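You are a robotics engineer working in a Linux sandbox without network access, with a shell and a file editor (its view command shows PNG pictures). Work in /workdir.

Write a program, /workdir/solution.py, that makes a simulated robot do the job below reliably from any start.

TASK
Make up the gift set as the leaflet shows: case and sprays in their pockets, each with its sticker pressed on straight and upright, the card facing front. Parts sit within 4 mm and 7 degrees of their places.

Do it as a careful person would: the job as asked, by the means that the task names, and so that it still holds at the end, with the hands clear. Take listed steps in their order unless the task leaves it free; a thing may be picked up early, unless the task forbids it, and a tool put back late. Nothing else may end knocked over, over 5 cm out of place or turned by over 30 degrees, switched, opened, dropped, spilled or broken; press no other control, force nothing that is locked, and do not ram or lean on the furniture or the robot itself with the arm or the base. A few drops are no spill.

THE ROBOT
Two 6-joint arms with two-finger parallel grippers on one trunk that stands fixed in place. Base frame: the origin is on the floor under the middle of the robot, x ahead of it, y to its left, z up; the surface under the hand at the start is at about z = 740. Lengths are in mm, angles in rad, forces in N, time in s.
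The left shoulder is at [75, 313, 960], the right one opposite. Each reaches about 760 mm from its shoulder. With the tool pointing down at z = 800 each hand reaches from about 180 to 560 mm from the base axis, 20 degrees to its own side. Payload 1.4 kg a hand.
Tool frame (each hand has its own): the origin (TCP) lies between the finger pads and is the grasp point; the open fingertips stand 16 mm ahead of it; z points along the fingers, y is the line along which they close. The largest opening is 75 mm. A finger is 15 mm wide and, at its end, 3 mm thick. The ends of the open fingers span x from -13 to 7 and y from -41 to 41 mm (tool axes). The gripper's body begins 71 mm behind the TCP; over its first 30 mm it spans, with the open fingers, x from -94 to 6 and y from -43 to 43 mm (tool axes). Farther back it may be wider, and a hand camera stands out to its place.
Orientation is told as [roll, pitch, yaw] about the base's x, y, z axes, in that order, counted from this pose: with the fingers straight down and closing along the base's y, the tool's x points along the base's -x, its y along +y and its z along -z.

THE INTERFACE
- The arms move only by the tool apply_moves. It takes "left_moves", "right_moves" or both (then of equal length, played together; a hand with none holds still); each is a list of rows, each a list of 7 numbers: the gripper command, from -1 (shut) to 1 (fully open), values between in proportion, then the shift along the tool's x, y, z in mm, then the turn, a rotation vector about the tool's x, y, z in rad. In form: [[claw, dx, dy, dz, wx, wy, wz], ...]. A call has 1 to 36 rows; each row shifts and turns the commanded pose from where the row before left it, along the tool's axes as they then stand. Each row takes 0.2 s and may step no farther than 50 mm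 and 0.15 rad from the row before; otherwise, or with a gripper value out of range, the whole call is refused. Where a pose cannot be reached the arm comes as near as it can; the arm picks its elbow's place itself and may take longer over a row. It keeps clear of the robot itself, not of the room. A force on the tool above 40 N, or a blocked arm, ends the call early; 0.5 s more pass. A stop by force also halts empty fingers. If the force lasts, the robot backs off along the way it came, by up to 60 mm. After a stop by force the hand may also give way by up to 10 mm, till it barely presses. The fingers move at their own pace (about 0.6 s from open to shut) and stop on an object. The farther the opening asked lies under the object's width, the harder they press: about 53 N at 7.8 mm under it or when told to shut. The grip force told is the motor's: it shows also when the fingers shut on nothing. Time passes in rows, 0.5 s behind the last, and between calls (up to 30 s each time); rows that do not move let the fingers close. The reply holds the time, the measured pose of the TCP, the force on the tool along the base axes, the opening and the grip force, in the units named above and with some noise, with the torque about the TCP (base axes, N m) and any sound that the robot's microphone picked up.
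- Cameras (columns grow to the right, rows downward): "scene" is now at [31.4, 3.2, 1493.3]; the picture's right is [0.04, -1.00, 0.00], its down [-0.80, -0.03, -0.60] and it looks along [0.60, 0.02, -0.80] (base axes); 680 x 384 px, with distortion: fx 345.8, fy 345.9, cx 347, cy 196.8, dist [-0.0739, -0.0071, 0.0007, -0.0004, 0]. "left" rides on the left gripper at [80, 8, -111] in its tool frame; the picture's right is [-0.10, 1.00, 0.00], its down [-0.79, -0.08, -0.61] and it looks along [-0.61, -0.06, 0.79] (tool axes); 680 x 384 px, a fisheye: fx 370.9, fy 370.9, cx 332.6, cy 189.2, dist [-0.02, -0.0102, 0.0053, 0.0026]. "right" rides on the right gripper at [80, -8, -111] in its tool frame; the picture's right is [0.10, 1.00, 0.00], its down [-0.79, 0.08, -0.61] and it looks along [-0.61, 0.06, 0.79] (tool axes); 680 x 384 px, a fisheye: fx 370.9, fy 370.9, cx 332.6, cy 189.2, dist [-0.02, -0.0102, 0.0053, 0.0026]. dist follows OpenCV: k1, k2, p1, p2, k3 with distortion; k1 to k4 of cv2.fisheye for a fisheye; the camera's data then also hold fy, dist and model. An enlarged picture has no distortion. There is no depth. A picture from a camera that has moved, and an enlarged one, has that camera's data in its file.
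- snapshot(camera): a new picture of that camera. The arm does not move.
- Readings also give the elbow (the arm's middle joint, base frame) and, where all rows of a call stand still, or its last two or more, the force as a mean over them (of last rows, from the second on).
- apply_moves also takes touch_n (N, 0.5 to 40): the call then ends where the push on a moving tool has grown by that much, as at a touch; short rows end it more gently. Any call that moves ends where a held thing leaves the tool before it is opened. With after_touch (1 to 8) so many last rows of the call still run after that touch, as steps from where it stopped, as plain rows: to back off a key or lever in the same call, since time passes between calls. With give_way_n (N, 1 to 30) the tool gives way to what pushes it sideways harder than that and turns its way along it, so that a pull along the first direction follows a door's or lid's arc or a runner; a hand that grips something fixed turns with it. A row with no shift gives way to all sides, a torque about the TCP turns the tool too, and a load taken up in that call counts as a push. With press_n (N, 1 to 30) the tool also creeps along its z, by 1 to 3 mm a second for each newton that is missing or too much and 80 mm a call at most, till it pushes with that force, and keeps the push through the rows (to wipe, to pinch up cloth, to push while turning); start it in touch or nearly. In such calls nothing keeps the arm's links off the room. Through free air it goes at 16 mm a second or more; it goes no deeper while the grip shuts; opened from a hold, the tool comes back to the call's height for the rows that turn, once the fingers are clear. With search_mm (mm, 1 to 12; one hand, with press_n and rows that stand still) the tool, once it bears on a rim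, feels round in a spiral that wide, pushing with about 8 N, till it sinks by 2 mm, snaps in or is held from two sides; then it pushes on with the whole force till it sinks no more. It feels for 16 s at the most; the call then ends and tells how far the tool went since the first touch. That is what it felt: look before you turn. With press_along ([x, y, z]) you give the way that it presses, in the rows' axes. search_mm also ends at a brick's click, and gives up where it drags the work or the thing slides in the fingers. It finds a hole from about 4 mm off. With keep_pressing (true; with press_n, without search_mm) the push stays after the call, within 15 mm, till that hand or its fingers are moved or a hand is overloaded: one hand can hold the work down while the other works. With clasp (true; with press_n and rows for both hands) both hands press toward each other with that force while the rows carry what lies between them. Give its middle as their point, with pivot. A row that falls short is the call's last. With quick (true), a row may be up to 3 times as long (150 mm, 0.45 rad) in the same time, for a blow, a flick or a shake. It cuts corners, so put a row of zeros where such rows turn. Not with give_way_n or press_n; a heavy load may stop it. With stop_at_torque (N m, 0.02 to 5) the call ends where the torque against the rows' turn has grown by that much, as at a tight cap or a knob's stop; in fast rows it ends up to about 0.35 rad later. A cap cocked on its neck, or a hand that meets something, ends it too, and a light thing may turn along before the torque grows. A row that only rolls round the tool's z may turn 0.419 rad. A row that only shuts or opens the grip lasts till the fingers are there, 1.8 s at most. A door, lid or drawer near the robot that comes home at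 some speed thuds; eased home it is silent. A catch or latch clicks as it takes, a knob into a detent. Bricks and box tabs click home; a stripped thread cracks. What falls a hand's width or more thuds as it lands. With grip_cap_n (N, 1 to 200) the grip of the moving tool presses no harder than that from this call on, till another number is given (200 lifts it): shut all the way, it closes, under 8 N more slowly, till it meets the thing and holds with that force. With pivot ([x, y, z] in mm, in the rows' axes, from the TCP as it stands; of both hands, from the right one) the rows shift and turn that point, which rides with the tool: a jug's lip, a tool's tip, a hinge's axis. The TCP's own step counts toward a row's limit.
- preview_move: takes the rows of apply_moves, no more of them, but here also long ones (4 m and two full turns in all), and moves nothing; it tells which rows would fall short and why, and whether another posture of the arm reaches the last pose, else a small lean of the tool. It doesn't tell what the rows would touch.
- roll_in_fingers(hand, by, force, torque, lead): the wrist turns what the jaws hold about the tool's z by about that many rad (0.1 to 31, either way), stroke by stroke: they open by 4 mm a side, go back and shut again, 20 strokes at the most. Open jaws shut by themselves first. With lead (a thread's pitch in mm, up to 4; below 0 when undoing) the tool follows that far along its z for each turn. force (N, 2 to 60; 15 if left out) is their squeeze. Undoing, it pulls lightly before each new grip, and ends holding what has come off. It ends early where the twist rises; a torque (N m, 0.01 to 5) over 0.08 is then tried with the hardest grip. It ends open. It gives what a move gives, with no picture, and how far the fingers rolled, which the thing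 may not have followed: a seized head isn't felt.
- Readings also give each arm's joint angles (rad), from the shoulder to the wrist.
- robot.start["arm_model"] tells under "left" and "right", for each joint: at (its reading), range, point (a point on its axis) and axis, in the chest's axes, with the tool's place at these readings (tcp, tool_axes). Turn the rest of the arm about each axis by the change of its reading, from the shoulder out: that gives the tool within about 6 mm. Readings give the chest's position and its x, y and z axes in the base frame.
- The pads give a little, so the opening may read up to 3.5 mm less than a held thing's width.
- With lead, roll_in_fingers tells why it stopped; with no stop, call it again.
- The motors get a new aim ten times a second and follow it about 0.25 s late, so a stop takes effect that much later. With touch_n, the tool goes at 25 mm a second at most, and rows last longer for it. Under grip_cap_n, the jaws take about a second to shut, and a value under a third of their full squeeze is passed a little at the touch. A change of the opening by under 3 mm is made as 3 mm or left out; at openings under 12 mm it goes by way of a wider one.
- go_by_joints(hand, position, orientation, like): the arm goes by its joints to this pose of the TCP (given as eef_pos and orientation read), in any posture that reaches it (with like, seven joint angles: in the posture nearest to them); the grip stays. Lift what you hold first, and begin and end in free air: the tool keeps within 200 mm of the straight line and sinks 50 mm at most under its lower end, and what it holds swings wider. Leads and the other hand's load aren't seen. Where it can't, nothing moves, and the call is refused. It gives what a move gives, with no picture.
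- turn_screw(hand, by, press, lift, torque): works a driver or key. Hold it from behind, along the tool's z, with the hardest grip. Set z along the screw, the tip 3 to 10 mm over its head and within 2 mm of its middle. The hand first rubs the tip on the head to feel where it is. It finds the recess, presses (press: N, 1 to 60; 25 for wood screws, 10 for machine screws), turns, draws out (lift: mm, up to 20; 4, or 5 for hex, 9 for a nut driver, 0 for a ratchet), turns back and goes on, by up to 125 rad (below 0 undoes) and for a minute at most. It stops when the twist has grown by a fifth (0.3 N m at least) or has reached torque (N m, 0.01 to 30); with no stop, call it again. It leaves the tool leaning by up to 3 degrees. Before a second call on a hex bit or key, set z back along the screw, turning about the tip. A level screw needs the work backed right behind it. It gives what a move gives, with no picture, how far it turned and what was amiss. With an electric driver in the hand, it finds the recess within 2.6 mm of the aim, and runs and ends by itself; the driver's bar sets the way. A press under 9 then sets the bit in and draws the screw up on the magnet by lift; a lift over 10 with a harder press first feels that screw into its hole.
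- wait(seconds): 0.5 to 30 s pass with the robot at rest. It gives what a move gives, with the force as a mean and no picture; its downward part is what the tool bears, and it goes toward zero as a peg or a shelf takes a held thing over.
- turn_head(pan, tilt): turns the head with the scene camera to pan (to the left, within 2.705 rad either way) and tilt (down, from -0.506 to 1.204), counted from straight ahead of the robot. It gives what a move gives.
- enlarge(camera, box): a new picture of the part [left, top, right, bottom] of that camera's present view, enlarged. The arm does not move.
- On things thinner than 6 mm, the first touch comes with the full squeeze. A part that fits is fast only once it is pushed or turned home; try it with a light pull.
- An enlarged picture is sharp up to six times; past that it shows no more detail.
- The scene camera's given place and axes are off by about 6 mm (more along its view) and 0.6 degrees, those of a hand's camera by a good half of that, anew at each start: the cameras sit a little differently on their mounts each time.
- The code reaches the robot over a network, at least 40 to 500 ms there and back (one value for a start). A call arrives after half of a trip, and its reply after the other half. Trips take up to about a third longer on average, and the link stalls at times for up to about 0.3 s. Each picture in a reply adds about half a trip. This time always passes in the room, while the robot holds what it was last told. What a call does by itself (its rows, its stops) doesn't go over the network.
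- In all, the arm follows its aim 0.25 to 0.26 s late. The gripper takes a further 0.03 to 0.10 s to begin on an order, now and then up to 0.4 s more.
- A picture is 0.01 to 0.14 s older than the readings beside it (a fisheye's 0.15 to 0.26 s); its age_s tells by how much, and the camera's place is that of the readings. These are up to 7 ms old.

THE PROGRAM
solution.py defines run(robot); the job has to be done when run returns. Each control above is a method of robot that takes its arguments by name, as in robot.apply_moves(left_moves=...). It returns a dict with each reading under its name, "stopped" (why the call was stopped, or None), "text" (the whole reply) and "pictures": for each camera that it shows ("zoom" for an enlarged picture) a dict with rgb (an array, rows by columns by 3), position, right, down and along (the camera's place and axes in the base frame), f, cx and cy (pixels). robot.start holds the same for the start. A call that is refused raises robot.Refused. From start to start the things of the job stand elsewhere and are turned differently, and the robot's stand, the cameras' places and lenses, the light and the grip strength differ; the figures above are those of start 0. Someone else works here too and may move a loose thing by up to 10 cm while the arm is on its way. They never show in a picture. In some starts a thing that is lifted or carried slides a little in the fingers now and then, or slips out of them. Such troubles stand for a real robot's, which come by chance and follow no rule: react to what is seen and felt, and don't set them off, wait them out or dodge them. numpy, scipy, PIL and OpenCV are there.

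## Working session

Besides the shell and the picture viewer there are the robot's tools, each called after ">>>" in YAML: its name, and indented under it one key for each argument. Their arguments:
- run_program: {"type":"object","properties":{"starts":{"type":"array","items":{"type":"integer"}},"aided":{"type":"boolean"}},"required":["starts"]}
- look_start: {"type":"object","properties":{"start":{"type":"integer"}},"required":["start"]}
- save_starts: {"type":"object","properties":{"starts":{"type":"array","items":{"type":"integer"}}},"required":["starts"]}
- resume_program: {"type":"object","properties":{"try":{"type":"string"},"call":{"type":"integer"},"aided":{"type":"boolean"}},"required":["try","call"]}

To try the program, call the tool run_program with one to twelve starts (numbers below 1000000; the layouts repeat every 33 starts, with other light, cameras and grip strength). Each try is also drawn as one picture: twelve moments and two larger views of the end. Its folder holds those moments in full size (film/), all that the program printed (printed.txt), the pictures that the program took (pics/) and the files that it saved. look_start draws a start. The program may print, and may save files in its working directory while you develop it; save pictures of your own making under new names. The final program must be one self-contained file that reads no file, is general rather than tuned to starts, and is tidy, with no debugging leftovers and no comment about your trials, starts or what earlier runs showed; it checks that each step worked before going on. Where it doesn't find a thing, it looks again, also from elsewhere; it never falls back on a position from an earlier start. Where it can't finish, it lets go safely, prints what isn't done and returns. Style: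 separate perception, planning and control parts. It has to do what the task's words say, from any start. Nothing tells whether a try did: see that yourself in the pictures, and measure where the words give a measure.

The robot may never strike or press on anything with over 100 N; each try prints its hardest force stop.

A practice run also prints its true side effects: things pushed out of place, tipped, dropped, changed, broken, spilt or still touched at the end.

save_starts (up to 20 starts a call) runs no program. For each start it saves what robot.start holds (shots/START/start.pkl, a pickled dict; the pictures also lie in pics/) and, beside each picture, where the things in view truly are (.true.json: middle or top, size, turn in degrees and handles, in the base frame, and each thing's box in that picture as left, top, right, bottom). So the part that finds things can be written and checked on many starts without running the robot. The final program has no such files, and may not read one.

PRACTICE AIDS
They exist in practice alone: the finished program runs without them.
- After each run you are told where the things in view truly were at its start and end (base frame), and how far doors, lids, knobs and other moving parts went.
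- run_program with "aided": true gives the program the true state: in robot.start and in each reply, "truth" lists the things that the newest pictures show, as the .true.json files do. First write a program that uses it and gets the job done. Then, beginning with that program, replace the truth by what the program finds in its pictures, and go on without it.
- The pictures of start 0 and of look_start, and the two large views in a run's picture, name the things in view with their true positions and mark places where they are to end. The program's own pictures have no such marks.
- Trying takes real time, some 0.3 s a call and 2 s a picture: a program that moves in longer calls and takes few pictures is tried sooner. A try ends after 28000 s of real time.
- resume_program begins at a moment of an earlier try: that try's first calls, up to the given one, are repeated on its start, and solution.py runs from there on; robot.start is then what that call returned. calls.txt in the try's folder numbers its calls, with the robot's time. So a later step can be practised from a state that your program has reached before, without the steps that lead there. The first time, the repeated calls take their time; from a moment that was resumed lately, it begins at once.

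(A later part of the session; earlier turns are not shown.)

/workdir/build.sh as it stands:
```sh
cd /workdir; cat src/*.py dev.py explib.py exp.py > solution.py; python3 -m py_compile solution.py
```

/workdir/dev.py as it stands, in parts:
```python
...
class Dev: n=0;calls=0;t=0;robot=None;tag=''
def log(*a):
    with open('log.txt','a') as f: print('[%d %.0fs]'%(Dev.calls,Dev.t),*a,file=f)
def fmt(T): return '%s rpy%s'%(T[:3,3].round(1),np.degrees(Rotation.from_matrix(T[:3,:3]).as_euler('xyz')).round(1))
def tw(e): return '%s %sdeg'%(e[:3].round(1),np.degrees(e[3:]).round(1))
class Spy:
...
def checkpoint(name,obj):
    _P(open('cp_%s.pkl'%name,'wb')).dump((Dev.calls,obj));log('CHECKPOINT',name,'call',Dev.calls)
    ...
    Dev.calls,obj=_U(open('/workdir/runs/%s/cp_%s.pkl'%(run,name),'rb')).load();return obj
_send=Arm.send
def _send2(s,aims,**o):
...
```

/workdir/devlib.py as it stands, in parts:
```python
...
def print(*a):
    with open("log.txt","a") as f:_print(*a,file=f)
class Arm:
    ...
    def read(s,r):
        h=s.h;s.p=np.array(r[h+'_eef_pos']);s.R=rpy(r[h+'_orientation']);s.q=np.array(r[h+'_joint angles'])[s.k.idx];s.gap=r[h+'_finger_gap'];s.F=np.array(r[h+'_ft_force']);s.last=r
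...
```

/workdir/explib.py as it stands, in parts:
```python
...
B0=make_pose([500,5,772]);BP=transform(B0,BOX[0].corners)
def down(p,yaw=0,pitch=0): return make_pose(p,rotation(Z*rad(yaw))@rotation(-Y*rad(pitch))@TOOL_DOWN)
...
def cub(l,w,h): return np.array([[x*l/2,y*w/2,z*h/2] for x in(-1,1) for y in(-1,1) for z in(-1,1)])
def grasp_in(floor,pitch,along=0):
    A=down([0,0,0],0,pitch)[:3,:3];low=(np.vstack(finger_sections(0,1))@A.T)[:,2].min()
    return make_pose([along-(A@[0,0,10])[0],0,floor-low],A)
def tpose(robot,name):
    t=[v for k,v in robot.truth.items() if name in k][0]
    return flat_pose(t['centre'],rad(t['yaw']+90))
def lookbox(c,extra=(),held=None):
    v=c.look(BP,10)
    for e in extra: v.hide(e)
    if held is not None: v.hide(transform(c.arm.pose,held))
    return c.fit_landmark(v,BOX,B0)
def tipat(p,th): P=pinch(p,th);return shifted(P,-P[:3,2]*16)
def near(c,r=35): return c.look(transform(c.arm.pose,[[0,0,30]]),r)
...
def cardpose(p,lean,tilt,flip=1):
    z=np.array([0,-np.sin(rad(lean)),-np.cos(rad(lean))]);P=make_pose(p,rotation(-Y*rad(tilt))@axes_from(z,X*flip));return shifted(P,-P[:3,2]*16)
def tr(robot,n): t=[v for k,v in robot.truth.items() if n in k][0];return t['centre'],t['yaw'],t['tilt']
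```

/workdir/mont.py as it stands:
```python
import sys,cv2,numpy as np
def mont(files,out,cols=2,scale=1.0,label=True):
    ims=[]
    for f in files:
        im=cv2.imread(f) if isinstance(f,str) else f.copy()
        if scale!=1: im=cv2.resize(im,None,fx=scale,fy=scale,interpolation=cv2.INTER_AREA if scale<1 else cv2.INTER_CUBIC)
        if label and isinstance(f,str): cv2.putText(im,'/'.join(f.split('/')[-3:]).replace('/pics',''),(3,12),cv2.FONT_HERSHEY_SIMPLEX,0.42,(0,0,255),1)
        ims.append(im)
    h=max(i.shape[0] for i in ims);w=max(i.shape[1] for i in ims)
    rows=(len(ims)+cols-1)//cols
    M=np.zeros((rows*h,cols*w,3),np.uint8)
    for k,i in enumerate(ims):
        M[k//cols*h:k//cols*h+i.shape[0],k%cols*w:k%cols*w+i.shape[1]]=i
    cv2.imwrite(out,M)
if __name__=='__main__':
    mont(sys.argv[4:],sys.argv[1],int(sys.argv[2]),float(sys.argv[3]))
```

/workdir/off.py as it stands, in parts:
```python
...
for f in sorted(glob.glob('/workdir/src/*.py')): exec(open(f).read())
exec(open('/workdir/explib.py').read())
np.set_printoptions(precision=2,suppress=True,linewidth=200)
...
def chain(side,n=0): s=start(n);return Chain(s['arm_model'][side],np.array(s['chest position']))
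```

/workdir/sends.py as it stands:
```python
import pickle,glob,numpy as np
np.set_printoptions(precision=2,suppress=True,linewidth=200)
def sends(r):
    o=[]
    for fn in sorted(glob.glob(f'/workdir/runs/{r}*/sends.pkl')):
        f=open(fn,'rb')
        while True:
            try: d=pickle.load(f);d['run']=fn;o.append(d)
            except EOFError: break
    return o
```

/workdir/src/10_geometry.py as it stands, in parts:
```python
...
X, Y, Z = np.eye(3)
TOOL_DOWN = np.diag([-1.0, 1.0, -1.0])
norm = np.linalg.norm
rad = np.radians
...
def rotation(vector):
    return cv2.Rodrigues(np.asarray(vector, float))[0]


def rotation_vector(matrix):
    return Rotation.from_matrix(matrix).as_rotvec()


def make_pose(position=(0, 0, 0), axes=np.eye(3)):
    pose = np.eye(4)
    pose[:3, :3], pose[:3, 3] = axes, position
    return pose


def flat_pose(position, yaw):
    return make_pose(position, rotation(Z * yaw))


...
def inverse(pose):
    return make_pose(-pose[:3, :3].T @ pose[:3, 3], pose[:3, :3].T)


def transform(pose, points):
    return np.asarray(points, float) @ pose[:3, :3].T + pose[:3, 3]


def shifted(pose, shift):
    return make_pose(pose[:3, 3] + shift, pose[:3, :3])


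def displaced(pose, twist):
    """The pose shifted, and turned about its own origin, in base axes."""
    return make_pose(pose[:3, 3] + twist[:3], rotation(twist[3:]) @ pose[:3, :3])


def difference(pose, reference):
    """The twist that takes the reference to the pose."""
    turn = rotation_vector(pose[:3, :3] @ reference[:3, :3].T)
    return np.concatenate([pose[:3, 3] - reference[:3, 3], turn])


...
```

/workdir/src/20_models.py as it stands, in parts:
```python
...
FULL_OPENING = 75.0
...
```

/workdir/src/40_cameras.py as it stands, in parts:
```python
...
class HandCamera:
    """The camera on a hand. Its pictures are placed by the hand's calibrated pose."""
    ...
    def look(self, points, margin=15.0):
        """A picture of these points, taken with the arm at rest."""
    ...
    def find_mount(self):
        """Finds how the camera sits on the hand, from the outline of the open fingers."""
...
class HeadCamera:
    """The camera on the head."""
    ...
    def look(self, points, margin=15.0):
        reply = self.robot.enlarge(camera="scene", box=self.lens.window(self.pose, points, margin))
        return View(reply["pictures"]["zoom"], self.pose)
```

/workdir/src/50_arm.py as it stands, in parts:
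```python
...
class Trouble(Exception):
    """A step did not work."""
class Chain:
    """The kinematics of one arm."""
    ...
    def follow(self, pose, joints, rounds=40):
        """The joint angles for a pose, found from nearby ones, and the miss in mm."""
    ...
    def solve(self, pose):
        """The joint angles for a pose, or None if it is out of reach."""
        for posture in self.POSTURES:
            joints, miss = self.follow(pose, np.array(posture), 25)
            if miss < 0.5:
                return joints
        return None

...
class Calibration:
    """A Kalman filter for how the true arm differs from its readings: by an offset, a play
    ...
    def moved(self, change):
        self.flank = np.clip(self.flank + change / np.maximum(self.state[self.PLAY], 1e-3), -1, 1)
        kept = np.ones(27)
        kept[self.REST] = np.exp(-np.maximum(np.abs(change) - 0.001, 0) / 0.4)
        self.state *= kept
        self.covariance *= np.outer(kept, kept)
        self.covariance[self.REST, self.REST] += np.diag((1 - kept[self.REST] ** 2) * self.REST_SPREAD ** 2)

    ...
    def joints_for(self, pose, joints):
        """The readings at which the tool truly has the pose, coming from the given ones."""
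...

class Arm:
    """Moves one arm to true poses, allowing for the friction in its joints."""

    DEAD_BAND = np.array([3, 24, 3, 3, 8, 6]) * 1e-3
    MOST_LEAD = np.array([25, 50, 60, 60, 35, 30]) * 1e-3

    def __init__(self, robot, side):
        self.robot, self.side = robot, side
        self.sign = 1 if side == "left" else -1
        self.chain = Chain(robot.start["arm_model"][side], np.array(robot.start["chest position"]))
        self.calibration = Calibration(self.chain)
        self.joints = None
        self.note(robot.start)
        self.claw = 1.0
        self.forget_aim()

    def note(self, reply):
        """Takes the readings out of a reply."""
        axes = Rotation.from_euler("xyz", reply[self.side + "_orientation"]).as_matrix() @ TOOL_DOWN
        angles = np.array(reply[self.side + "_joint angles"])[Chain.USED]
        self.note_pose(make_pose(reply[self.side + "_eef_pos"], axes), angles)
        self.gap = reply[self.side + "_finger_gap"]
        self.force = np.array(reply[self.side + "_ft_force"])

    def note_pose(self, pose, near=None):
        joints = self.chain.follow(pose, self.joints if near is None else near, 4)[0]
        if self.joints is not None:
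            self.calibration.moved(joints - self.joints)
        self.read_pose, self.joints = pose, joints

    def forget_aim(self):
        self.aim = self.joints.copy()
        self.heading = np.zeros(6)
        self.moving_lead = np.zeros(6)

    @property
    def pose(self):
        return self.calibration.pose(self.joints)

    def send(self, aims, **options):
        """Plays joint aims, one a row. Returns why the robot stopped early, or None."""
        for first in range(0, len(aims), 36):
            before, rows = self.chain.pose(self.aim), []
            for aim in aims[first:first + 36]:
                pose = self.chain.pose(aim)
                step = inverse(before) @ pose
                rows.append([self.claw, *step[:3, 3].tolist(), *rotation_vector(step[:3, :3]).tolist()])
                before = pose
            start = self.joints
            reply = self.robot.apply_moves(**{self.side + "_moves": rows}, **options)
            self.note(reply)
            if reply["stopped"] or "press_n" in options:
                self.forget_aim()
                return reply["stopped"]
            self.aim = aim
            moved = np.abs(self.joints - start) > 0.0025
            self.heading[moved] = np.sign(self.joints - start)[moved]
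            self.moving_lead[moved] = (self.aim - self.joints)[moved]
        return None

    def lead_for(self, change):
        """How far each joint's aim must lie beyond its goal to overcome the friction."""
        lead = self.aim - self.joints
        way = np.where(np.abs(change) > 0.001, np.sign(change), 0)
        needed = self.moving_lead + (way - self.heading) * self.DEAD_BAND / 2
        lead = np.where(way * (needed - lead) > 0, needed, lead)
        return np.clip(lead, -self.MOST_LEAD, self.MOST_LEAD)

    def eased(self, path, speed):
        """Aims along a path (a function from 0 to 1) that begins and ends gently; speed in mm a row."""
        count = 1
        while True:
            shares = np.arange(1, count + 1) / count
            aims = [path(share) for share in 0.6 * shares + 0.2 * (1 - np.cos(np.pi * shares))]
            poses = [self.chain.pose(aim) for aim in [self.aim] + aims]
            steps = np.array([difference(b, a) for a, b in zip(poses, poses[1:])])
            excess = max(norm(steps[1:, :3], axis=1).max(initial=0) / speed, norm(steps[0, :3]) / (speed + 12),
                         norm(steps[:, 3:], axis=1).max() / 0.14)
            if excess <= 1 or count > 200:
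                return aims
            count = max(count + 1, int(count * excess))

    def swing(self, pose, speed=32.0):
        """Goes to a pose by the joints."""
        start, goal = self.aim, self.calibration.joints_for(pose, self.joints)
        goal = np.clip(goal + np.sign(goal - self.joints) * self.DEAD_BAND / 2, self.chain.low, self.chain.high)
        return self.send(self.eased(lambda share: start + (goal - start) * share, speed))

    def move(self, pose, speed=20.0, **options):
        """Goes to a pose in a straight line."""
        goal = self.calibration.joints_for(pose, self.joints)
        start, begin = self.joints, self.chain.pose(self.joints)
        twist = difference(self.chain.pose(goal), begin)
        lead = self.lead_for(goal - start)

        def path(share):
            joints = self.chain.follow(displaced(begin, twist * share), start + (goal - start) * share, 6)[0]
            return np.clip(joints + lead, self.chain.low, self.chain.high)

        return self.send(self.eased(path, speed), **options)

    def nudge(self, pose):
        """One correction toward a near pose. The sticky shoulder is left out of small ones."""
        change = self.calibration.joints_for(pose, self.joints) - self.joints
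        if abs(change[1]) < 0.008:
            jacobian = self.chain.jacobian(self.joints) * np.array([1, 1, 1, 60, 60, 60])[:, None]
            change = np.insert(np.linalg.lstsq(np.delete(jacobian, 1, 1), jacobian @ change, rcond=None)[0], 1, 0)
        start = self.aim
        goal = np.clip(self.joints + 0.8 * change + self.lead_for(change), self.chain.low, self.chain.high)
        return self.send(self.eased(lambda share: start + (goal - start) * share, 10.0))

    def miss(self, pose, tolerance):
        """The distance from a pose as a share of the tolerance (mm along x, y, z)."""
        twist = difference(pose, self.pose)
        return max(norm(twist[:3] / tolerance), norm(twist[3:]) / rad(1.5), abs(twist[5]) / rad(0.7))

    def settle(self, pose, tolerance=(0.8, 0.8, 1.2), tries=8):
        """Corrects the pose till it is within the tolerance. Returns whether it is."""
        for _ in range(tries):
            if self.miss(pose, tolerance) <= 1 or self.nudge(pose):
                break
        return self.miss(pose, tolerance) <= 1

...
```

```bash
cd /workdir; cat runs/016_start1/log.txt
```

```text
[4 6s] up cmd 830.0 meas [416.4 249.6 821.7] lead 8.3 [3.3, -1.1, -3.0]
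[5 7s] down cmd 800.0 meas [423.2 248.4 806.4] lead -6.4 [0.5, -0.6, 1.2]
[6 8s] up cmd 830.0 meas [415.7 249.7 822.2] lead 7.8 [-3.0, -0.9, -2.4]
[7 10s] down cmd 800.0 meas [422.9 248.8 805.4] lead -5.4 [0.4, 0.2, 1.0]
[8 12s] press cmd 754.0 meas [423.7 248.4 762.7] lead -8.7 [-1.7, -0.1, 5.4]
[9 14s]   wait [423.7, 248.4, 762.8] [-0.8, 0.0, 4.0]
[10 15s] zero cmd 754.0 meas [423.7 248.4 762.8] lead -8.8 [-0.7, -0.4, 5.0]
[11 17s] up cmd 830.0 meas [416.  249.9 822.4] lead 7.6 [0.1, -1.0, -2.1]
[12 18s] down cmd 800.0 meas [422.7 248.9 805.3] lead -5.3 [0.5, -0.4, 0.5]
[13 20s] press cmd 744.0 meas [423.9 248.4 762.5] lead -18.5 [-3.3, -0.7, 8.4]
[14 23s]   wait [423.9, 248.4, 762.5] [-3.5, -0.6, 9.1]
[15 24s] zero cmd 744.0 meas [423.9 248.4 762.5] lead -18.5 [-2.8, -0.7, 9.2]
[16 25s] up cmd 830.0 meas [417.2 249.7 823.5] lead 6.5 [-0.4, 0.1, -2.3]
[17 26s] down cmd 800.0 meas [422.1 248.9 804.8] lead -4.8 [-0.5, -0.3, 2.0]
[18 28s] press cmd 744.0 meas [423.7 248.6 762.2] lead -18.2 [-1.5, -0.4, 8.7]
[19 31s]   wait [423.7, 248.6, 762.2] [-1.8, -0.4, 9.4]
[20 32s] zero cmd 744.0 meas [423.7 248.6 762.2] lead -18.2 [-0.9, -0.2, 9.9]
[21 33s] up cmd 830.0 meas [417.2 249.9 822.6] lead 7.4 [-1.4, -1.3, -1.4]
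[22 35s] down cmd 800.0 meas [422.8 249.1 804.6] lead -4.6 [-1.2, -0.1, 2.1]
[23 37s] press cmd 734.0 meas [423.7 248.4 761.7] lead -27.7 [-4.5, -0.2, 15.0]
[24 40s]   wait [423.7, 248.5, 761.8] [-5.1, 0.3, 14.2]
[25 40s] zero cmd 734.0 meas [423.7 248.5 761.8] lead -27.8 [-5.1, 0.7, 13.8]
[26 42s] up cmd 830.0 meas [417.2 250.  824. ] lead 6.0 [4.9, -2.1, -3.0]
[27 43s] down cmd 800.0 meas [422.8 249.2 806.4] lead -6.4 [1.7, -0.3, 1.0]
[28 45s] press cmd 744.0 meas [424.  248.6 762.4] lead -18.4 [-0.9, -1.0, 8.8]
[29 46s] jump cmd 774.0 meas [415.1 250.2 766.2] lead 7.8 [4.2, -2.3, -3.1]
[30 47s] up cmd 830.0 meas [416.2 249.9 822.3] lead 7.7 [-0.6, -0.9, -2.9]
[31 49s] down cmd 800.0 meas [422.6 248.9 805.4] lead -5.4 [0.3, -0.7, 1.2]
[32 51s] press cmd 744.0 meas [424.4 248.8 762.3] lead -18.3 [-1.2, 0.7, 9.6]
[33 52s] ease cmd 766.0 meas [423.4 249.4 763.6] lead 2.4 [3.1, -0.3, -0.2]
[34 53s] s cmd 770.0 meas [419.3 249.7 764.8] lead 5.2 [2.9, 0.5, -1.9]
[35 54s] s cmd 774.0 meas [417.4 249.9 766.8] lead 7.2 [1.4, -0.5, -2.5]
[36 54s] s cmd 778.0 meas [416.2 249.6 770.2] lead 7.8 [0.7, 0.0, -2.0]
[37 56s] up cmd 830.0 meas [416.2 249.9 823.3] lead 6.7 [-0.7, -0.1, -2.6]
[38 57s] down cmd 800.0 meas [423.4 248.5 805.9] lead -5.9 [-0.7, -0.2, 1.2]
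[39 65s] tiny cmd 801.0 meas [422.9 248.7 805.6] lead -4.6 [0.0, -0.4, 1.7]
[40 73s] tiny cmd 802.0 meas [422.3 248.9 805.1] lead -3.1 [-0.2, -1.2, 1.3]
[41 80s] tiny cmd 803.0 meas [421.9 249.  804.8] lead -1.8 [-1.1, -0.5, 1.2]
[42 82s] up cmd 830.0 meas [415.4 249.9 819. ] lead 11.0 [0.4, -0.3, -1.9]
[43 83s] down cmd 800.0 meas [423.2 249.5 802.4] lead -2.4 [0.3, -0.2, 1.5]
[44 85s] press cmd 744.0 meas [423.6 249.3 762.1] lead -18.1 [-4.1, 1.1, 10.5]
[45 86s] jump cmd 766.0 meas [422.8 248.1 763.6] lead 2.4 [-2.3, -0.1, 0.8]
[46 94s] tiny cmd 767.0 meas [423.2 248.9 763.5] lead 3.5 [0.6, -0.7, -0.3]
[47 102s] tiny cmd 768.0 meas [423.1 248.9 763.5] lead 4.5 [0.8, 0.0, -0.2]
[48 110s] tiny cmd 769.0 meas [423.  249.  763.5] lead 5.5 [0.1, 0.2, 0.5]
[49 111s] up cmd 830.0 meas [416.  250.5 816.8] lead 13.2 [-0.6, -0.7, -2.1]
[50 112s] down cmd 800.0 meas [423.2 249.8 800.1] lead -0.1 [2.6, -0.8, 2.2]
[51 112s] TEXT ['every row is in reach']
[51 112s] every row is in reach
```

```bash
cd /workdir
python3 - <<'E'
s=open('/workdir/src/50_arm.py').read()
s=s.replace('''            before, rows = self.chain.pose(self.aim), []
            for aim in aims[first:first + 36]:
                pose = self.chain.pose(aim)
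                step = inverse(before) @ pose
                rows.append([self.claw, *step[:3, 3].tolist(), *rotation_vector(step[:3, :3]).tolist()])
                before = pose
''','''            rows = []
            for aim in aims[first:first + 36]:
                step = inverse(self.command) @ self.chain.pose(aim)
                shift, turn = step[:3, 3].round(1), rotation_vector(step[:3, :3]).round(3)
                rows.append([self.claw, *shift.tolist(), *turn.tolist()])
                self.command = self.command @ make_pose(shift, rotation(turn))
''')
s=s.replace('''        self.aim = self.joints.copy()
''','''        self.aim = self.joints.copy()
        self.command = self.chain.pose(self.aim)
''')
s=s.replace('''    @property
    def pose(self):
        return self.calibration.pose(self.joints)
''','''    def go_by_joints(self, joints):
        """Goes to these joint angles by the robot's own means, after which its aim is known exactly."""
        pose = self.chain.pose(joints)
        position = pose[:3, 3].round(1)
        angles = Rotation.from_matrix(pose[:3, :3] @ TOOL_DOWN).as_euler("xyz").round(3)
        self.note(self.robot.go_by_joints(hand=self.side, position=position.tolist(), orientation=angles.tolist(),
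                                          like=np.insert(joints, 2, 0).round(3).tolist()))
        self.aim = joints
        self.command = make_pose(position, Rotation.from_euler("xyz", angles).as_matrix() @ TOOL_DOWN)

    @property
    def pose(self):
        return self.calibration.pose(self.joints)
''')
open('/workdir/src/50_arm.py','w').write(s)
E
cat > exp.py <<'E'
def run(robot):
    robot=Spy(robot);L=Arm(robot,'left');R=Arm(robot,'right');rs=np.random.default_rng(int(abs(L.joints[0])*1000))
    for a,poses in ((L,[down([480,300,860],0,10),down([470,-40,860],0,30),down([480,60,870],-90,20)]),(R,[tipat([470,-300,880],25),tipat([450,0,870],25)])):
        for P in poses:
            j=a.chain.solve(P);a.go_by_joints(j);Q=P
            for k in range(44):
                size=[25,8,3,1.5][k%4]
                if k%4==0: Q=displaced(P,np.r_[rs.uniform(-1,1,3)*25,rs.normal(size=3)*.04])
                else: Q=displaced(Q,np.r_[rs.normal(size=3)*size,rs.normal(size=3)*size*.002])
                g=a.chain.follow(Q,a.aim)[0];s=a.aim;n=[rs.choice([3,8]),rs.choice([1,4]),1,1][k%4]
                n=max(n,int(norm(difference(Q,a.command)[:3])/40)+1,int(norm(difference(Q,a.command)[3:])/.12)+1)
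                a.send([s+(g-s)*(i+1)/n for i in range(n)])
        a.go_by_joints(a.chain.solve(down([300,a.sign*400,950])))
E
sh build.sh
```

```text
(no output)
```

>>> run_program:
  starts: [2,5,9,13]
  aided: true

```text
start 2: the program ran to its end; ended at 260 s after 227 calls; force stops 0; side effects: none; picture: runs/017_start2/film.png
truly, at the start (base frame, mm): yellow mask case middle [490.0, 242.0, 759.0], turned -88.0 degrees; pink pocket spray middle [517.0, 426.0, 765.0], turned -17.0 degrees; blue pocket spray middle [496.0, 319.0, 765.0], turned -86.0 degrees; navy sticker middle [556.0, -210.0, 814.0], turned -90.0 degrees; green sticker middle [543.0, -270.0, 814.0], turned -90.0 degrees; orange sticker middle [543.0, -150.0, 814.0], turned -90.0 degrees; yellow greeting card middle [628.0, 340.0, 811.0], turned -90.0 degrees; pen pot middle [-15.0, 680.0, 799.0], turned 180.0 degrees; sticker peel block middle [572.0, -210.0, 781.0], turned -90.0 degrees
truly, at the end (base frame, mm): yellow mask case middle [490.0, 242.0, 759.0], turned -88.0 degrees; pink pocket spray middle [517.0, 426.0, 765.0], turned -17.0 degrees; blue pocket spray middle [496.0, 319.0, 765.0], turned -86.0 degrees; navy sticker middle [556.0, -210.0, 814.0], turned -90.0 degrees; green sticker middle [543.0, -270.0, 814.0], turned -90.0 degrees; orange sticker middle [543.0, -150.0, 814.0], turned -90.0 degrees; yellow greeting card middle [628.0, 340.0, 811.0], turned -90.0 degrees; sticker peel block middle [572.0, -210.0, 781.0], turned -90.0 degrees; gift box middle [500.0, 55.0, 760.0], turned -90.0 degrees; pen pot middle [-15.0, 680.0, 799.0], turned 180.0 degrees

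start 5: the program ran to its end; ended at 295 s after 227 calls; force stops 0; side effects: none; picture: runs/017_start5/film.png
truly, at the start (base frame, mm): yellow mask case middle [490.0, 142.0, 759.0], turned -88.0 degrees; pink pocket spray middle [503.0, 337.0, 765.0], turned 28.0 degrees; blue pocket spray middle [496.0, 219.0, 765.0], turned -86.0 degrees; navy sticker middle [556.0, -310.0, 814.0], turned -90.0 degrees; green sticker middle [543.0, -370.0, 814.0], turned -90.0 degrees; orange sticker middle [543.0, -250.0, 814.0], turned -90.0 degrees; yellow greeting card middle [628.0, 240.0, 811.0], turned -90.0 degrees; pen pot middle [-15.0, 580.0, 799.0], turned 180.0 degrees; sticker peel block middle [572.0, -310.0, 781.0], turned -90.0 degrees
truly, at the end (base frame, mm): yellow mask case middle [490.0, 142.0, 759.0], turned -88.0 degrees; pink pocket spray middle [503.0, 337.0, 765.0], turned 28.0 degrees; blue pocket spray middle [496.0, 219.0, 765.0], turned -86.0 degrees; navy sticker middle [556.0, -310.0, 814.0], turned -90.0 degrees; green sticker middle [543.0, -370.0, 814.0], turned -90.0 degrees; orange sticker middle [543.0, -250.0, 814.0], turned -90.0 degrees; yellow greeting card middle [628.0, 240.0, 811.0], turned -90.0 degrees; sticker peel block middle [572.0, -310.0, 781.0], turned -90.0 degrees; pen pot middle [-15.0, 580.0, 799.0], turned 180.0 degrees; gift box middle [500.0, -45.0, 760.0], turned -90.0 degrees

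start 9: the program ran to its end; ended at 274 s after 227 calls; force stops 0; side effects: none; picture: runs/017_start9/film.png
truly, at the start (base frame, mm): yellow mask case middle [490.0, 192.0, 759.0], turned -88.0 degrees; pink pocket spray middle [499.0, 347.0, 765.0], turned -95.0 degrees; blue pocket spray middle [496.0, 269.0, 765.0], turned -86.0 degrees; navy sticker middle [556.0, -260.0, 814.0], turned -90.0 degrees; green sticker middle [543.0, -320.0, 814.0], turned -90.0 degrees; orange sticker middle [543.0, -200.0, 814.0], turned -90.0 degrees; yellow greeting card middle [628.0, 290.0, 811.0], turned -90.0 degrees; pen pot middle [-15.0, 630.0, 799.0], turned 180.0 degrees; sticker peel block middle [572.0, -260.0, 781.0], turned -90.0 degrees
truly, at the end (base frame, mm): yellow mask case middle [490.0, 192.0, 759.0], turned -88.0 degrees; pink pocket spray middle [499.0, 347.0, 765.0], turned -95.0 degrees; blue pocket spray middle [552.0, 247.0, 765.0], turned -88.0 degrees; navy sticker middle [556.0, -260.0, 814.0], turned -90.0 degrees; green sticker middle [543.0, -320.0, 814.0], turned -90.0 degrees; orange sticker middle [543.0, -200.0, 814.0], turned -90.0 degrees; yellow greeting card middle [628.0, 290.0, 811.0], turned -90.0 degrees; sticker peel block middle [572.0, -260.0, 781.0], turned -90.0 degrees; pen pot middle [-15.0, 630.0, 799.0], turned 180.0 degrees

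start 13: the program crashed; ended at 101 s after 84 calls; force stops 0; side effects: none; picture: runs/017_start13/film.png
truly, at the start (base frame, mm): yellow mask case middle [490.0, 192.0, 759.0], turned -88.0 degrees; pink pocket spray middle [499.0, 347.0, 765.0], turned -95.0 degrees; blue pocket spray middle [496.0, 269.0, 765.0], turned -86.0 degrees; navy sticker middle [556.0, -260.0, 814.0], turned -90.0 degrees; green sticker middle [543.0, -320.0, 814.0], turned -90.0 degrees; orange sticker middle [543.0, -200.0, 814.0], turned -90.0 degrees; yellow greeting card middle [628.0, 290.0, 811.0], turned -90.0 degrees; pen pot middle [-15.0, 630.0, 799.0], turned 180.0 degrees; sticker peel block middle [572.0, -260.0, 781.0], turned -90.0 degrees
truly, at the end (base frame, mm): yellow mask case middle [490.0, 192.0, 759.0], turned -88.0 degrees; pink pocket spray middle [499.0, 347.0, 765.0], turned -95.0 degrees; blue pocket spray middle [496.0, 269.0, 765.0], turned -86.0 degrees; navy sticker middle [556.0, -260.0, 814.0], turned -90.0 degrees; green sticker middle [543.0, -320.0, 814.0], turned -90.0 degrees; orange sticker middle [543.0, -200.0, 814.0], turned -90.0 degrees; yellow greeting card middle [628.0, 290.0, 811.0], turned -90.0 degrees; gift box middle [500.0, 5.0, 760.0], turned -90.0 degrees; gift set board middle [545.0, 5.0, 753.0], turned -90.0 degrees; sticker peel block middle [572.0, -260.0, 781.0], turned -90.0 degrees; gift set leaflet middle [815.0, -66.0, 873.0], turned -93.0 degrees
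Traceback (most recent call last):
  File "solution.py", line 801, in run
    a.send([s+(g-s)*(i+1)/n for i in range(n)])
    ~~~~~~^^^^^^^^^^^^^^^^^^^^^^^^^^^^^^^^^^^^^
  File "solution.py", line 760, in _send2
    j0,a0=s.joints.copy(),s.aim.copy();r=_send(s,aims,**o);l=Dev.robot.last
                                         ~~~~~^^^^^^^^^^^^
  File "solution.py", line 627, in send
    reply = self.robot.apply_moves(**{self.side + "_moves": rows}, **options)
  File "solution.py", line 730, in f
    Dev.calls+=1;r=getattr(s._r,k)(**kw);Dev.t=r.get('time_s',Dev.t);s.last=r
                   ~~~~~~~~~~~~~~~^^^^^^
Refused: row 1 steps farther than a row can; nothing moved
```

```bash
cd /workdir; python3 -c "import matplotlib; print(matplotlib.__version__)"; cat > plot.py <<'E'
import cv2,numpy as np
def scat(series,w=330,h=260,title='',xr=None,yr=None):
    im=np.full((h,w,3),255,np.uint8);cols=[(0,0,220),(0,150,0),(220,0,0),(0,140,220),(160,0,160),(90,90,90)]
    X=np.concatenate([s[0] for s in series]);Y=np.concatenate([s[1] for s in series])
    xr=xr or (X.min(),X.max()+1e-9);yr=yr or (Y.min(),Y.max()+1e-9)
    px=lambda x,y:(int(10+(x-xr[0])/(xr[1]-xr[0])*(w-20)),int(h-10-(y-yr[0])/(yr[1]-yr[0])*(h-20)))
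    cv2.line(im,px(xr[0],0),px(xr[1],0),(190,)*3);cv2.line(im,px(0,yr[0]),px(0,yr[1]),(190,)*3)
    for k,(x,y) in enumerate(series):
        for a,b in zip(x,y): cv2.circle(im,px(a,b),2,cols[k%6],-1)
    cv2.putText(im,'%s x%.3g..%.3g y%.3g..%.3g'%(title,*xr,*yr),(3,12),0,.4,(0,0,0),1);cv2.rectangle(im,(0,0),(w-1,h-1),(0,0,0));return im
E
python3 - <<'E'
from sends import *
from plot import scat
from mont import mont
ims=[]
for st,side in (('2','left'),('5','left'),('9','left'),('9','right')):
    S=[d for d in sends('017_start'+st) if d['side']==side]
    for k in range(6):
        ser=[]
        for g in range(0,len(S),44):
            D=S[g:g+44];mv=np.array([d['j'][k]-d['j0'][k] for d in D])*1e3;ld=np.array([d['aims'][-1][k]-d['j'][k] for d in D])*1e3
            ser.append((np.clip(mv,-40,40),ld))
        ims.append(scat(ser,280,240,f'{st}{side[0]} j{k}',(-40,40),(-30,30)))
mont(ims,'/workdir/pics/a.png',6)
E
```

```text
Traceback (most recent call last):
  File "<string>", line 1, in <module>
    import matplotlib; print(matplotlib.__version__)
    ^^^^^^^^^^^^^^^^^
ModuleNotFoundError: No module named 'matplotlib'
```

View /workdir/pics/a.png

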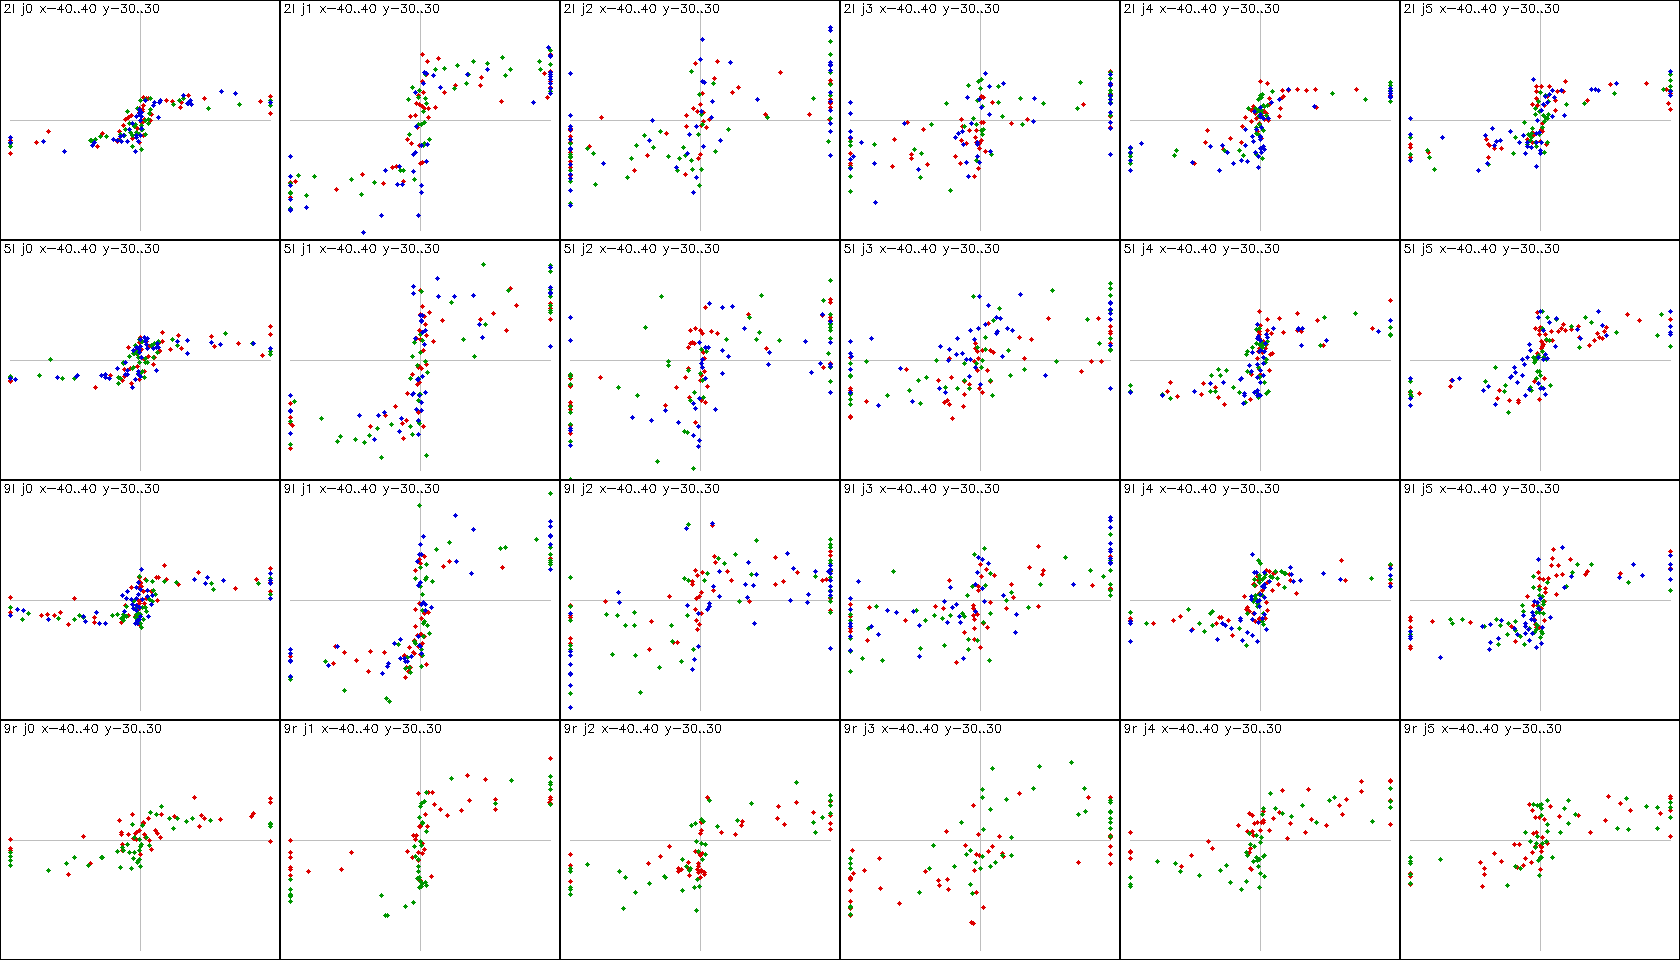

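```bash
cd /workdir; cat > fr.py <<'E'
from sends import *
from scipy.optimize import least_squares
def pred(d,p,k):
    b,w,soft,ov=p;j=d['j0'][k]*1e3;A=np.r_[d['a0'][k],d['aims'][:,k]]*1e3
    e=A[-1]-b-j
    step=A[-1]-A[-2]
    # smooth play
    m=np.sign(e)*soft*np.logaddexp(0,(abs(e)-w)/soft)-np.sign(e)*soft*np.logaddexp(0,(-abs(e)-w)/soft)
    return j+m+ov*np.tanh(step/20)*min(1,abs(m)/5)
for st in ('2','5','9','13'):
  for side in ('left','right'):
    S=[d for d in sends('017_start'+st) if d['side']==side]
    if not S: continue
    R=[];PP=[]
    for k in range(6):
        r=least_squares(lambda p:np.array([pred(d,p,k)-d['j'][k]*1e3 for d in S]),[0,8,2,0],bounds=([-20,0,.3,-20],[20,40,20,20]));R.append(r.fun);PP.append(r.x)
    R=np.array(R).T;PP=np.array(PP);C=np.array([d['J']@r/1e3 for d,r in zip(S,R)])
    print(st,side,'b',PP[:,0].round(0),'w',PP[:,1].round(0),'soft',PP[:,2].round(0),'ov',PP[:,3].round(0),'rms',R.std(0).round(1))
    print('   cart by type',[C[i::4,:3].std(0).round(1).tolist() for i in range(4)],'corr',np.corrcoef(R[:,1:4].T)[[0,0,1],[1,2,2]])
E
python3 fr.py
```

```text
2 left b [-0. -3. -0. -1. -1.  0.] w [ 6. 17. 11. 10.  9.  7.] soft [3. 5. 3. 4. 3. 3.] ov [ 1.  2.  3.  3.  1. -1.] rms [1.4 3.4 6.3 4.6 1.9 2.3]
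   cart by type [[0.9, 0.7, 1.1], [1.0, 0.7, 1.2], [0.8, 0.7, 1.3], [0.7, 0.6, 1.4]] corr [-0.68  0.63 -0.85]
2 right b [-0. -2. -1. -0. -1. -0.] w [ 7. 16. 11.  8.  9.  7.] soft [4. 4. 2. 5. 4. 4.] ov [ 3.  6.  4. -2.  3.  0.] rms [2.1 3.2 2.6 5.1 3.7 2.4]
   cart by type [[0.6, 0.6, 0.9], [0.6, 0.8, 1.4], [0.6, 0.6, 1.1], [0.6, 0.6, 1.0]] corr [-0.28 -0.25 -0.46]
5 left b [ 0. -1. -4.  1.  0.  0.] w [ 5. 16. 10.  8.  9.  9.] soft [3. 3. 2. 5. 2. 3.] ov [ 1. -2. -0. -0. -0.  1.] rms [1.6 3.9 7.  5.4 2.2 2.4]
   cart by type [[1.0, 0.8, 1.6], [1.0, 1.0, 1.7], [0.7, 0.8, 1.3], [0.9, 0.6, 1.0]] corr [-0.71  0.62 -0.81]
5 right b [-0. -2. -0. -2.  0. -1.] w [ 7. 15.  9. 13. 10.  7.] soft [4. 4. 3. 9. 5. 3.] ov [ 3.  3. -2.  2.  4.  0.] rms [2.5 3.3 2.9 5.2 3.8 2.5]
   cart by type [[0.9, 0.9, 1.2], [0.7, 0.6, 1.2], [0.8, 1.0, 1.4], [0.4, 0.8, 1.1]] corr [-0.1  -0.31 -0.46]
9 left b [ 0. -1. -2.  1.  0. -0.] w [ 6. 15.  6.  7.  7.  9.] soft [3. 2. 2. 6. 2. 3.] ov [ 2. -2. -5. -2.  0.  0.] rms [1.8 3.2 6.3 5.2 2.1 2.4]
   cart by type [[1.0, 0.9, 1.4], [1.0, 0.9, 2.0], [0.8, 0.8, 1.4], [0.6, 0.6, 1.0]] corr [-0.58  0.62 -0.83]
9 right b [ 1.  1. -2. -3.  1.  0.] w [ 6. 14.  7. 13.  9.  7.] soft [4. 3. 2. 6. 4. 1.] ov [ 1.  2. -2.  4. -0. -2.] rms [2.4 3.6 3.  5.8 3.4 2.6]
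   cart by type [[0.9, 0.7, 1.4], [0.7, 1.0, 1.1], [0.6, 0.7, 0.9], [0.6, 0.8, 0.9]] corr [ 0.   -0.46 -0.51]
13 left b [ 0. -2. -3.  1.  1.  0.] w [ 7. 12. 14.  9.  8.  8.] soft [ 4.  2.  7. 10.  3.  3.] ov [ 3. -5.  4. -1. -1. -0.] rms [1.4 3.7 6.8 5.2 1.8 2.2]
   cart by type [[1.1, 0.7, 0.7], [0.9, 0.7, 1.1], [0.8, 0.8, 1.4], [1.0, 0.7, 1.0]] corr [-0.8   0.65 -0.79]
```

```bash
cd /workdir
python3 - <<'E'
s=open('/workdir/src/50_arm.py').read()
s=s[:s.index('class Arm:')]+'''class Arm:
    """Moves one arm to true poses, allowing for the friction in its joints."""

    FRICTION = np.array([6.0, 15.5, 10.0, 9.0, 9.0, 8.0]) * 1e-3
    DROOP = np.array([0.0, -1.5, -1.5, 0.0, 0.0, 0.0]) * 1e-3

    def __init__(self, robot, side):
        self.robot, self.side = robot, side
        self.sign = 1 if side == "left" else -1
        self.chain = Chain(robot.start["arm_model"][side], np.array(robot.start["chest position"]))
        self.calibration = Calibration(self.chain)
        self.joints = None
        self.note(robot.start)
        self.command = self.read_pose
        self.claw = 1.0

    @property
    def pose(self):
        return self.calibration.pose(self.joints)

    def note(self, reply):
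        """Takes the readings out of a reply."""
        axes = Rotation.from_euler("xyz", reply[self.side + "_orientation"]).as_matrix() @ TOOL_DOWN
        angles = np.array(reply[self.side + "_joint angles"])[Chain.USED]
        self.note_pose(make_pose(reply[self.side + "_eef_pos"], axes), angles)
        self.gap = reply[self.side + "_finger_gap"]
        self.force = np.array(reply[self.side + "_ft_force"])

    def note_pose(self, pose, near=None):
        joints = self.chain.follow(pose, self.joints if near is None else near, 4)[0]
        if self.joints is not None:
            self.calibration.moved(joints - self.joints)
        self.read_pose, self.joints = pose, joints

    def go_by_joints(self, joints):
        """Goes to these joint angles by the robot's own means, after which its command is known exactly."""
        pose = self.chain.pose(joints)
        position = pose[:3, 3].round(1)
        angles = Rotation.from_matrix(pose[:3, :3] @ TOOL_DOWN).as_euler("xyz").round(3)
        self.note(self.robot.go_by_joints(hand=self.side, position=position.tolist(), orientation=angles.tolist(),
                                          like=np.insert(joints, 2, 0).round(3).tolist()))
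        self.command = make_pose(position, Rotation.from_euler("xyz", angles).as_matrix() @ TOOL_DOWN)

    def rows_to(self, pose):
        """Rows that take the command to a pose, rounded as the robot rounds them."""
        begin, rows = self.command, []
        twist = difference(pose, begin)
        count = 1 + int(max(norm(twist[:3]) / 45, norm(twist[3:]) / 0.14))
        for done in range(1, count + 1):
            step = inverse(self.command) @ displaced(begin, twist * done / count)
            shift, turn = step[:3, 3].round(1), rotation_vector(step[:3, :3]).round(3)
            rows.append([self.claw, *shift.tolist(), *turn.tolist()])
            self.command = self.command @ make_pose(shift, rotation(turn))
        return rows

    def send(self, commands, **options):
        """Plays commanded poses, one a row."""
        rows = [row for pose in commands for row in self.rows_to(pose)]
        for first in range(0, len(rows), 36):
            reply = self.robot.apply_moves(**{self.side + "_moves": rows[first:first + 36]}, **options)
            self.note(reply)
            if reply["stopped"]:
                self.command = self.read_pose
                raise Trouble(f"the {self.side} arm was stopped: {reply['stopped']}")

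    def play(self, path, extra=0.0):
        """Follows joint angles, each joint's aim leading it by what its friction takes."""
        way, commands = np.zeros(6), []
        for before, joints in zip([self.joints, *path], path):
            way = np.clip(way + (joints - before) / 0.002, -1, 1)
            aim = joints + way * self.FRICTION + self.DROOP + extra
            commands.append(self.chain.pose(np.clip(aim, self.chain.low, self.chain.high)))
        self.send(commands)

    def paces(self, goal, speed):
        """The shares of the way to a goal, row by row, with a gentle start and end; speed in mm a row."""
        twist = difference(self.chain.pose(goal), self.read_pose)
        length = max(norm(twist[:3]), 120 * norm(twist[3:]), 100 * np.abs(goal - self.joints).max())
        count = 1 + int(1.2 * length / speed)
        shares = np.arange(1, count + 1) / count
        return 0.5 * shares + 0.25 * (1 - np.cos(np.pi * shares))

    def swing(self, pose, speed=25.0):
        """Goes to a pose by the joints."""
        goal = self.calibration.joints_for(pose, self.joints)
        self.play([self.joints + (goal - self.joints) * share for share in self.paces(goal, speed)])

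    def move(self, pose, speed=12.0, extra=0.0):
        """Goes to a pose in a straight line. Returns by how much each joint fell short."""
        goal = self.calibration.joints_for(pose, self.joints)
        start, begin = self.joints, self.read_pose
        twist = difference(self.chain.pose(goal), begin)
        self.play([self.chain.follow(displaced(begin, twist * share), start + (goal - start) * share, 6)[0]
                   for share in self.paces(goal, speed)], extra)
        return goal - self.joints

    def miss(self, pose, tolerance):
        """The distance from a pose as a share of the tolerance (mm along x, y, z)."""
        twist = difference(pose, self.pose)
        return max(norm(twist[:3] / tolerance), norm(twist[3:]) / rad(1.0), abs(twist[5]) / rad(0.6))

    def settle(self, pose, tolerance=(1.0, 1.0, 1.5), tries=8):
        """Corrects the pose till it is within the tolerance. Returns whether it is."""
        extra = np.zeros(6)
        for _ in range(tries):
            if self.miss(pose, tolerance) <= 1:
                break
            extra = np.clip(extra + 0.3 * self.move(pose, 5.0, extra), -0.015, 0.015)
        return self.miss(pose, tolerance) <= 1

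    def grip(self, opening, force=200.0):
        """Sets the fingers' opening in mm, and the most they may press."""
        self.claw = float(np.clip(2 * opening / FULL_OPENING - 1, -1, 1))
        self.send([self.command] * 3, grip_cap_n=force)
'''
open('/workdir/src/50_arm.py','w').write(s)
s=open('/workdir/dev.py').read()
s=s[:s.index('_send=Arm.send')]+'''_move=Arm.move
def _move2(s,pose,speed=12.0,extra=0.0):
    p0=s.pose;r=_move(s,pose,speed,extra);by=sys._getframe(1).f_code.co_name
    with open('moves.txt','a') as f: print(Dev.calls,s.side[0],by,'to',pose[:3,3].round(1),'len %.1f'%norm(pose[:3,3]-p0[:3,3]),'err',tw(difference(s.pose,pose)),'F',s.force,'gap',s.gap,file=f)
    return r
Arm.move=_move2
'''
open('/workdir/dev.py','w').write(s)
s=open('/workdir/explib.py').read()
s=s.replace("return flat_pose(t['centre'],rad(t['yaw']+90))","return flat_pose(t['centre'],rad(t['yaw']+90))@make_pose([0,7.5*('spray' in t['name']),0])")
open('/workdir/explib.py','w').write(s)
E
cat > exp.py <<'E'
def run(robot):
    robot=Spy(robot);L=Arm(robot,'left');R=Arm(robot,'right');CL=HandCamera(robot,L);CR=HandCamera(robot,R);H=HeadCamera(robot)
    for a,c in ((L,CL),(R,CR)):
        a.go_by_joints(a.chain.solve(down([250,a.sign*430,900])));c.find_mount()
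        for P in (down([400,a.sign*130,920],-a.sign*35),down([420,a.sign*40,880],0,20)):
            a.swing(P);lookbox(c)
        a.swing(down([300,a.sign*350,920]))
    done=[]
    for name,size,y,depth,pitch,along in (('mask case',(112,56,22),0,9,22,0),('pink',(102,34,34),82,12,15,-15),('blue',(102,34,34),-82,12,33,-15)):
        P=tpose(robot,name);g=grasp_in(-size[2]/2+depth+3,pitch,along);G=P@g
        L.grip(75 if size[1]>50 else 56)
        L.swing(shifted(G,Z*90));L.move(shifted(G,Z*50));CL.look(transform(P,cub(*size)),20)
        P=tpose(robot,name);G=P@g;L.move(shifted(G,Z*40));CL.look(transform(P,cub(*size)),20);L.settle(shifted(G,Z*40),(1.5,1.5,3));L.move(G,6);L.settle(G,(1.2,1.2,1.2))
        log('at grasp',tw(difference(L.pose,G)),L.force);L.grip(0);log('gap',L.gap,tw(difference(L.pose,G)))
        L.move(shifted(G,Z*70));log(fmt(tpose(robot,name)))
        T=B0@make_pose([-12,y,size[2]/2-depth])@g;held=transform(inverse(g),cub(*size))
        L.swing(shifted(T,Z*60));lookbox(CL,done,held)
        L.move(shifted(T,Z*20));lookbox(CL,done,held);log('truth',fmt(tpose(robot,name)),'believed',fmt(L.pose@inverse(g)))
        L.settle(shifted(T,Z*(depth+4)));log(L.force);L.move(shifted(T,-Z*4),3);log('down',tw(difference(L.pose,T)),L.force)
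        lookbox(CL,done,held);log('truth',fmt(tpose(robot,name)),'believed',fmt(L.pose@inverse(g)))
        L.grip(size[1]+12);L.move(shifted(T,Z*40),6);lookbox(CL,done);log('truth',fmt(tpose(robot,name)))
        done.append(transform(T@inverse(g),cub(*size)));L.move(shifted(T,Z*90))
    L.swing(down([300,350,920]));H.look(BP,30)
    checkpoint('parts',(L,R,CL,CR,H,done))
    L.grip(24)
    R.swing(down([380,-60,880],30,50))
    L.swing(cardpose([540,300,950],40,24));L.move(cardpose([610,345,915],40,24));L.settle(cardpose([617,338,895],40,24),(2,2,2))
    checkpoint('overcard',(L,R,CL,CR,H,done))
    def obs(): near(CL,60);H.look([[628,290,830]],90);log(tr(robot,'card'),transform(L.pose,[0,0,16]),L.force,L.gap)
    obs()
    G=cardpose([630,330,862],40,24);L.move(G,6);L.settle(G,(1.5,1.5,1.5));obs()
    L.grip(0,10);L.grip(0,10);obs()
    for d in (8,16,30):
        L.move(shifted(G,[-d*.3,0,d]),4);obs()
    L.grip(0);obs()
    checkpoint('card',(L,R,CL,CR,H,done))
E
sh build.sh
```

```text
(no output)
```

>>> run_program:
  starts: [13]
  aided: true

```text
start 13: the program ran to its end; ended at 185 s after 131 calls; force stops 0; side effects: gift card is still touched; picture: runs/018_start13/film.png
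truly, at the start (base frame, mm): yellow mask case middle [490.0, 192.0, 759.0], turned -88.0 degrees; pink pocket spray middle [499.0, 347.0, 765.0], turned -95.0 degrees; blue pocket spray middle [496.0, 269.0, 765.0], turned -86.0 degrees; navy sticker middle [556.0, -260.0, 814.0], turned -90.0 degrees; green sticker middle [543.0, -320.0, 814.0], turned -90.0 degrees; orange sticker middle [543.0, -200.0, 814.0], turned -90.0 degrees; yellow greeting card middle [628.0, 290.0, 811.0], turned -90.0 degrees; pen pot middle [-15.0, 630.0, 799.0], turned 180.0 degrees; sticker peel block middle [572.0, -260.0, 781.0], turned -90.0 degrees
truly, at the end (base frame, mm): yellow mask case middle [487.0, 4.0, 774.0], turned -90.0 degrees; pink pocket spray middle [487.0, 79.0, 777.0], turned -90.0 degrees; blue pocket spray middle [487.0, -86.0, 777.0], turned -90.0 degrees; navy sticker middle [556.0, -260.0, 814.0], turned -90.0 degrees; green sticker middle [543.0, -320.0, 814.0], turned -90.0 degrees; orange sticker middle [543.0, -200.0, 814.0], turned -90.0 degrees; yellow greeting card middle [621.0, 290.0, 813.0], turned -90.0 degrees; gift box middle [500.0, 5.0, 760.0], turned -90.0 degrees; gift set board middle [545.0, 5.0, 753.0], turned -90.0 degrees; sticker peel block middle [572.0, -260.0, 781.0], turned -90.0 degrees; gift set leaflet middle [815.0, -66.0, 873.0], turned -93.0 degrees
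```

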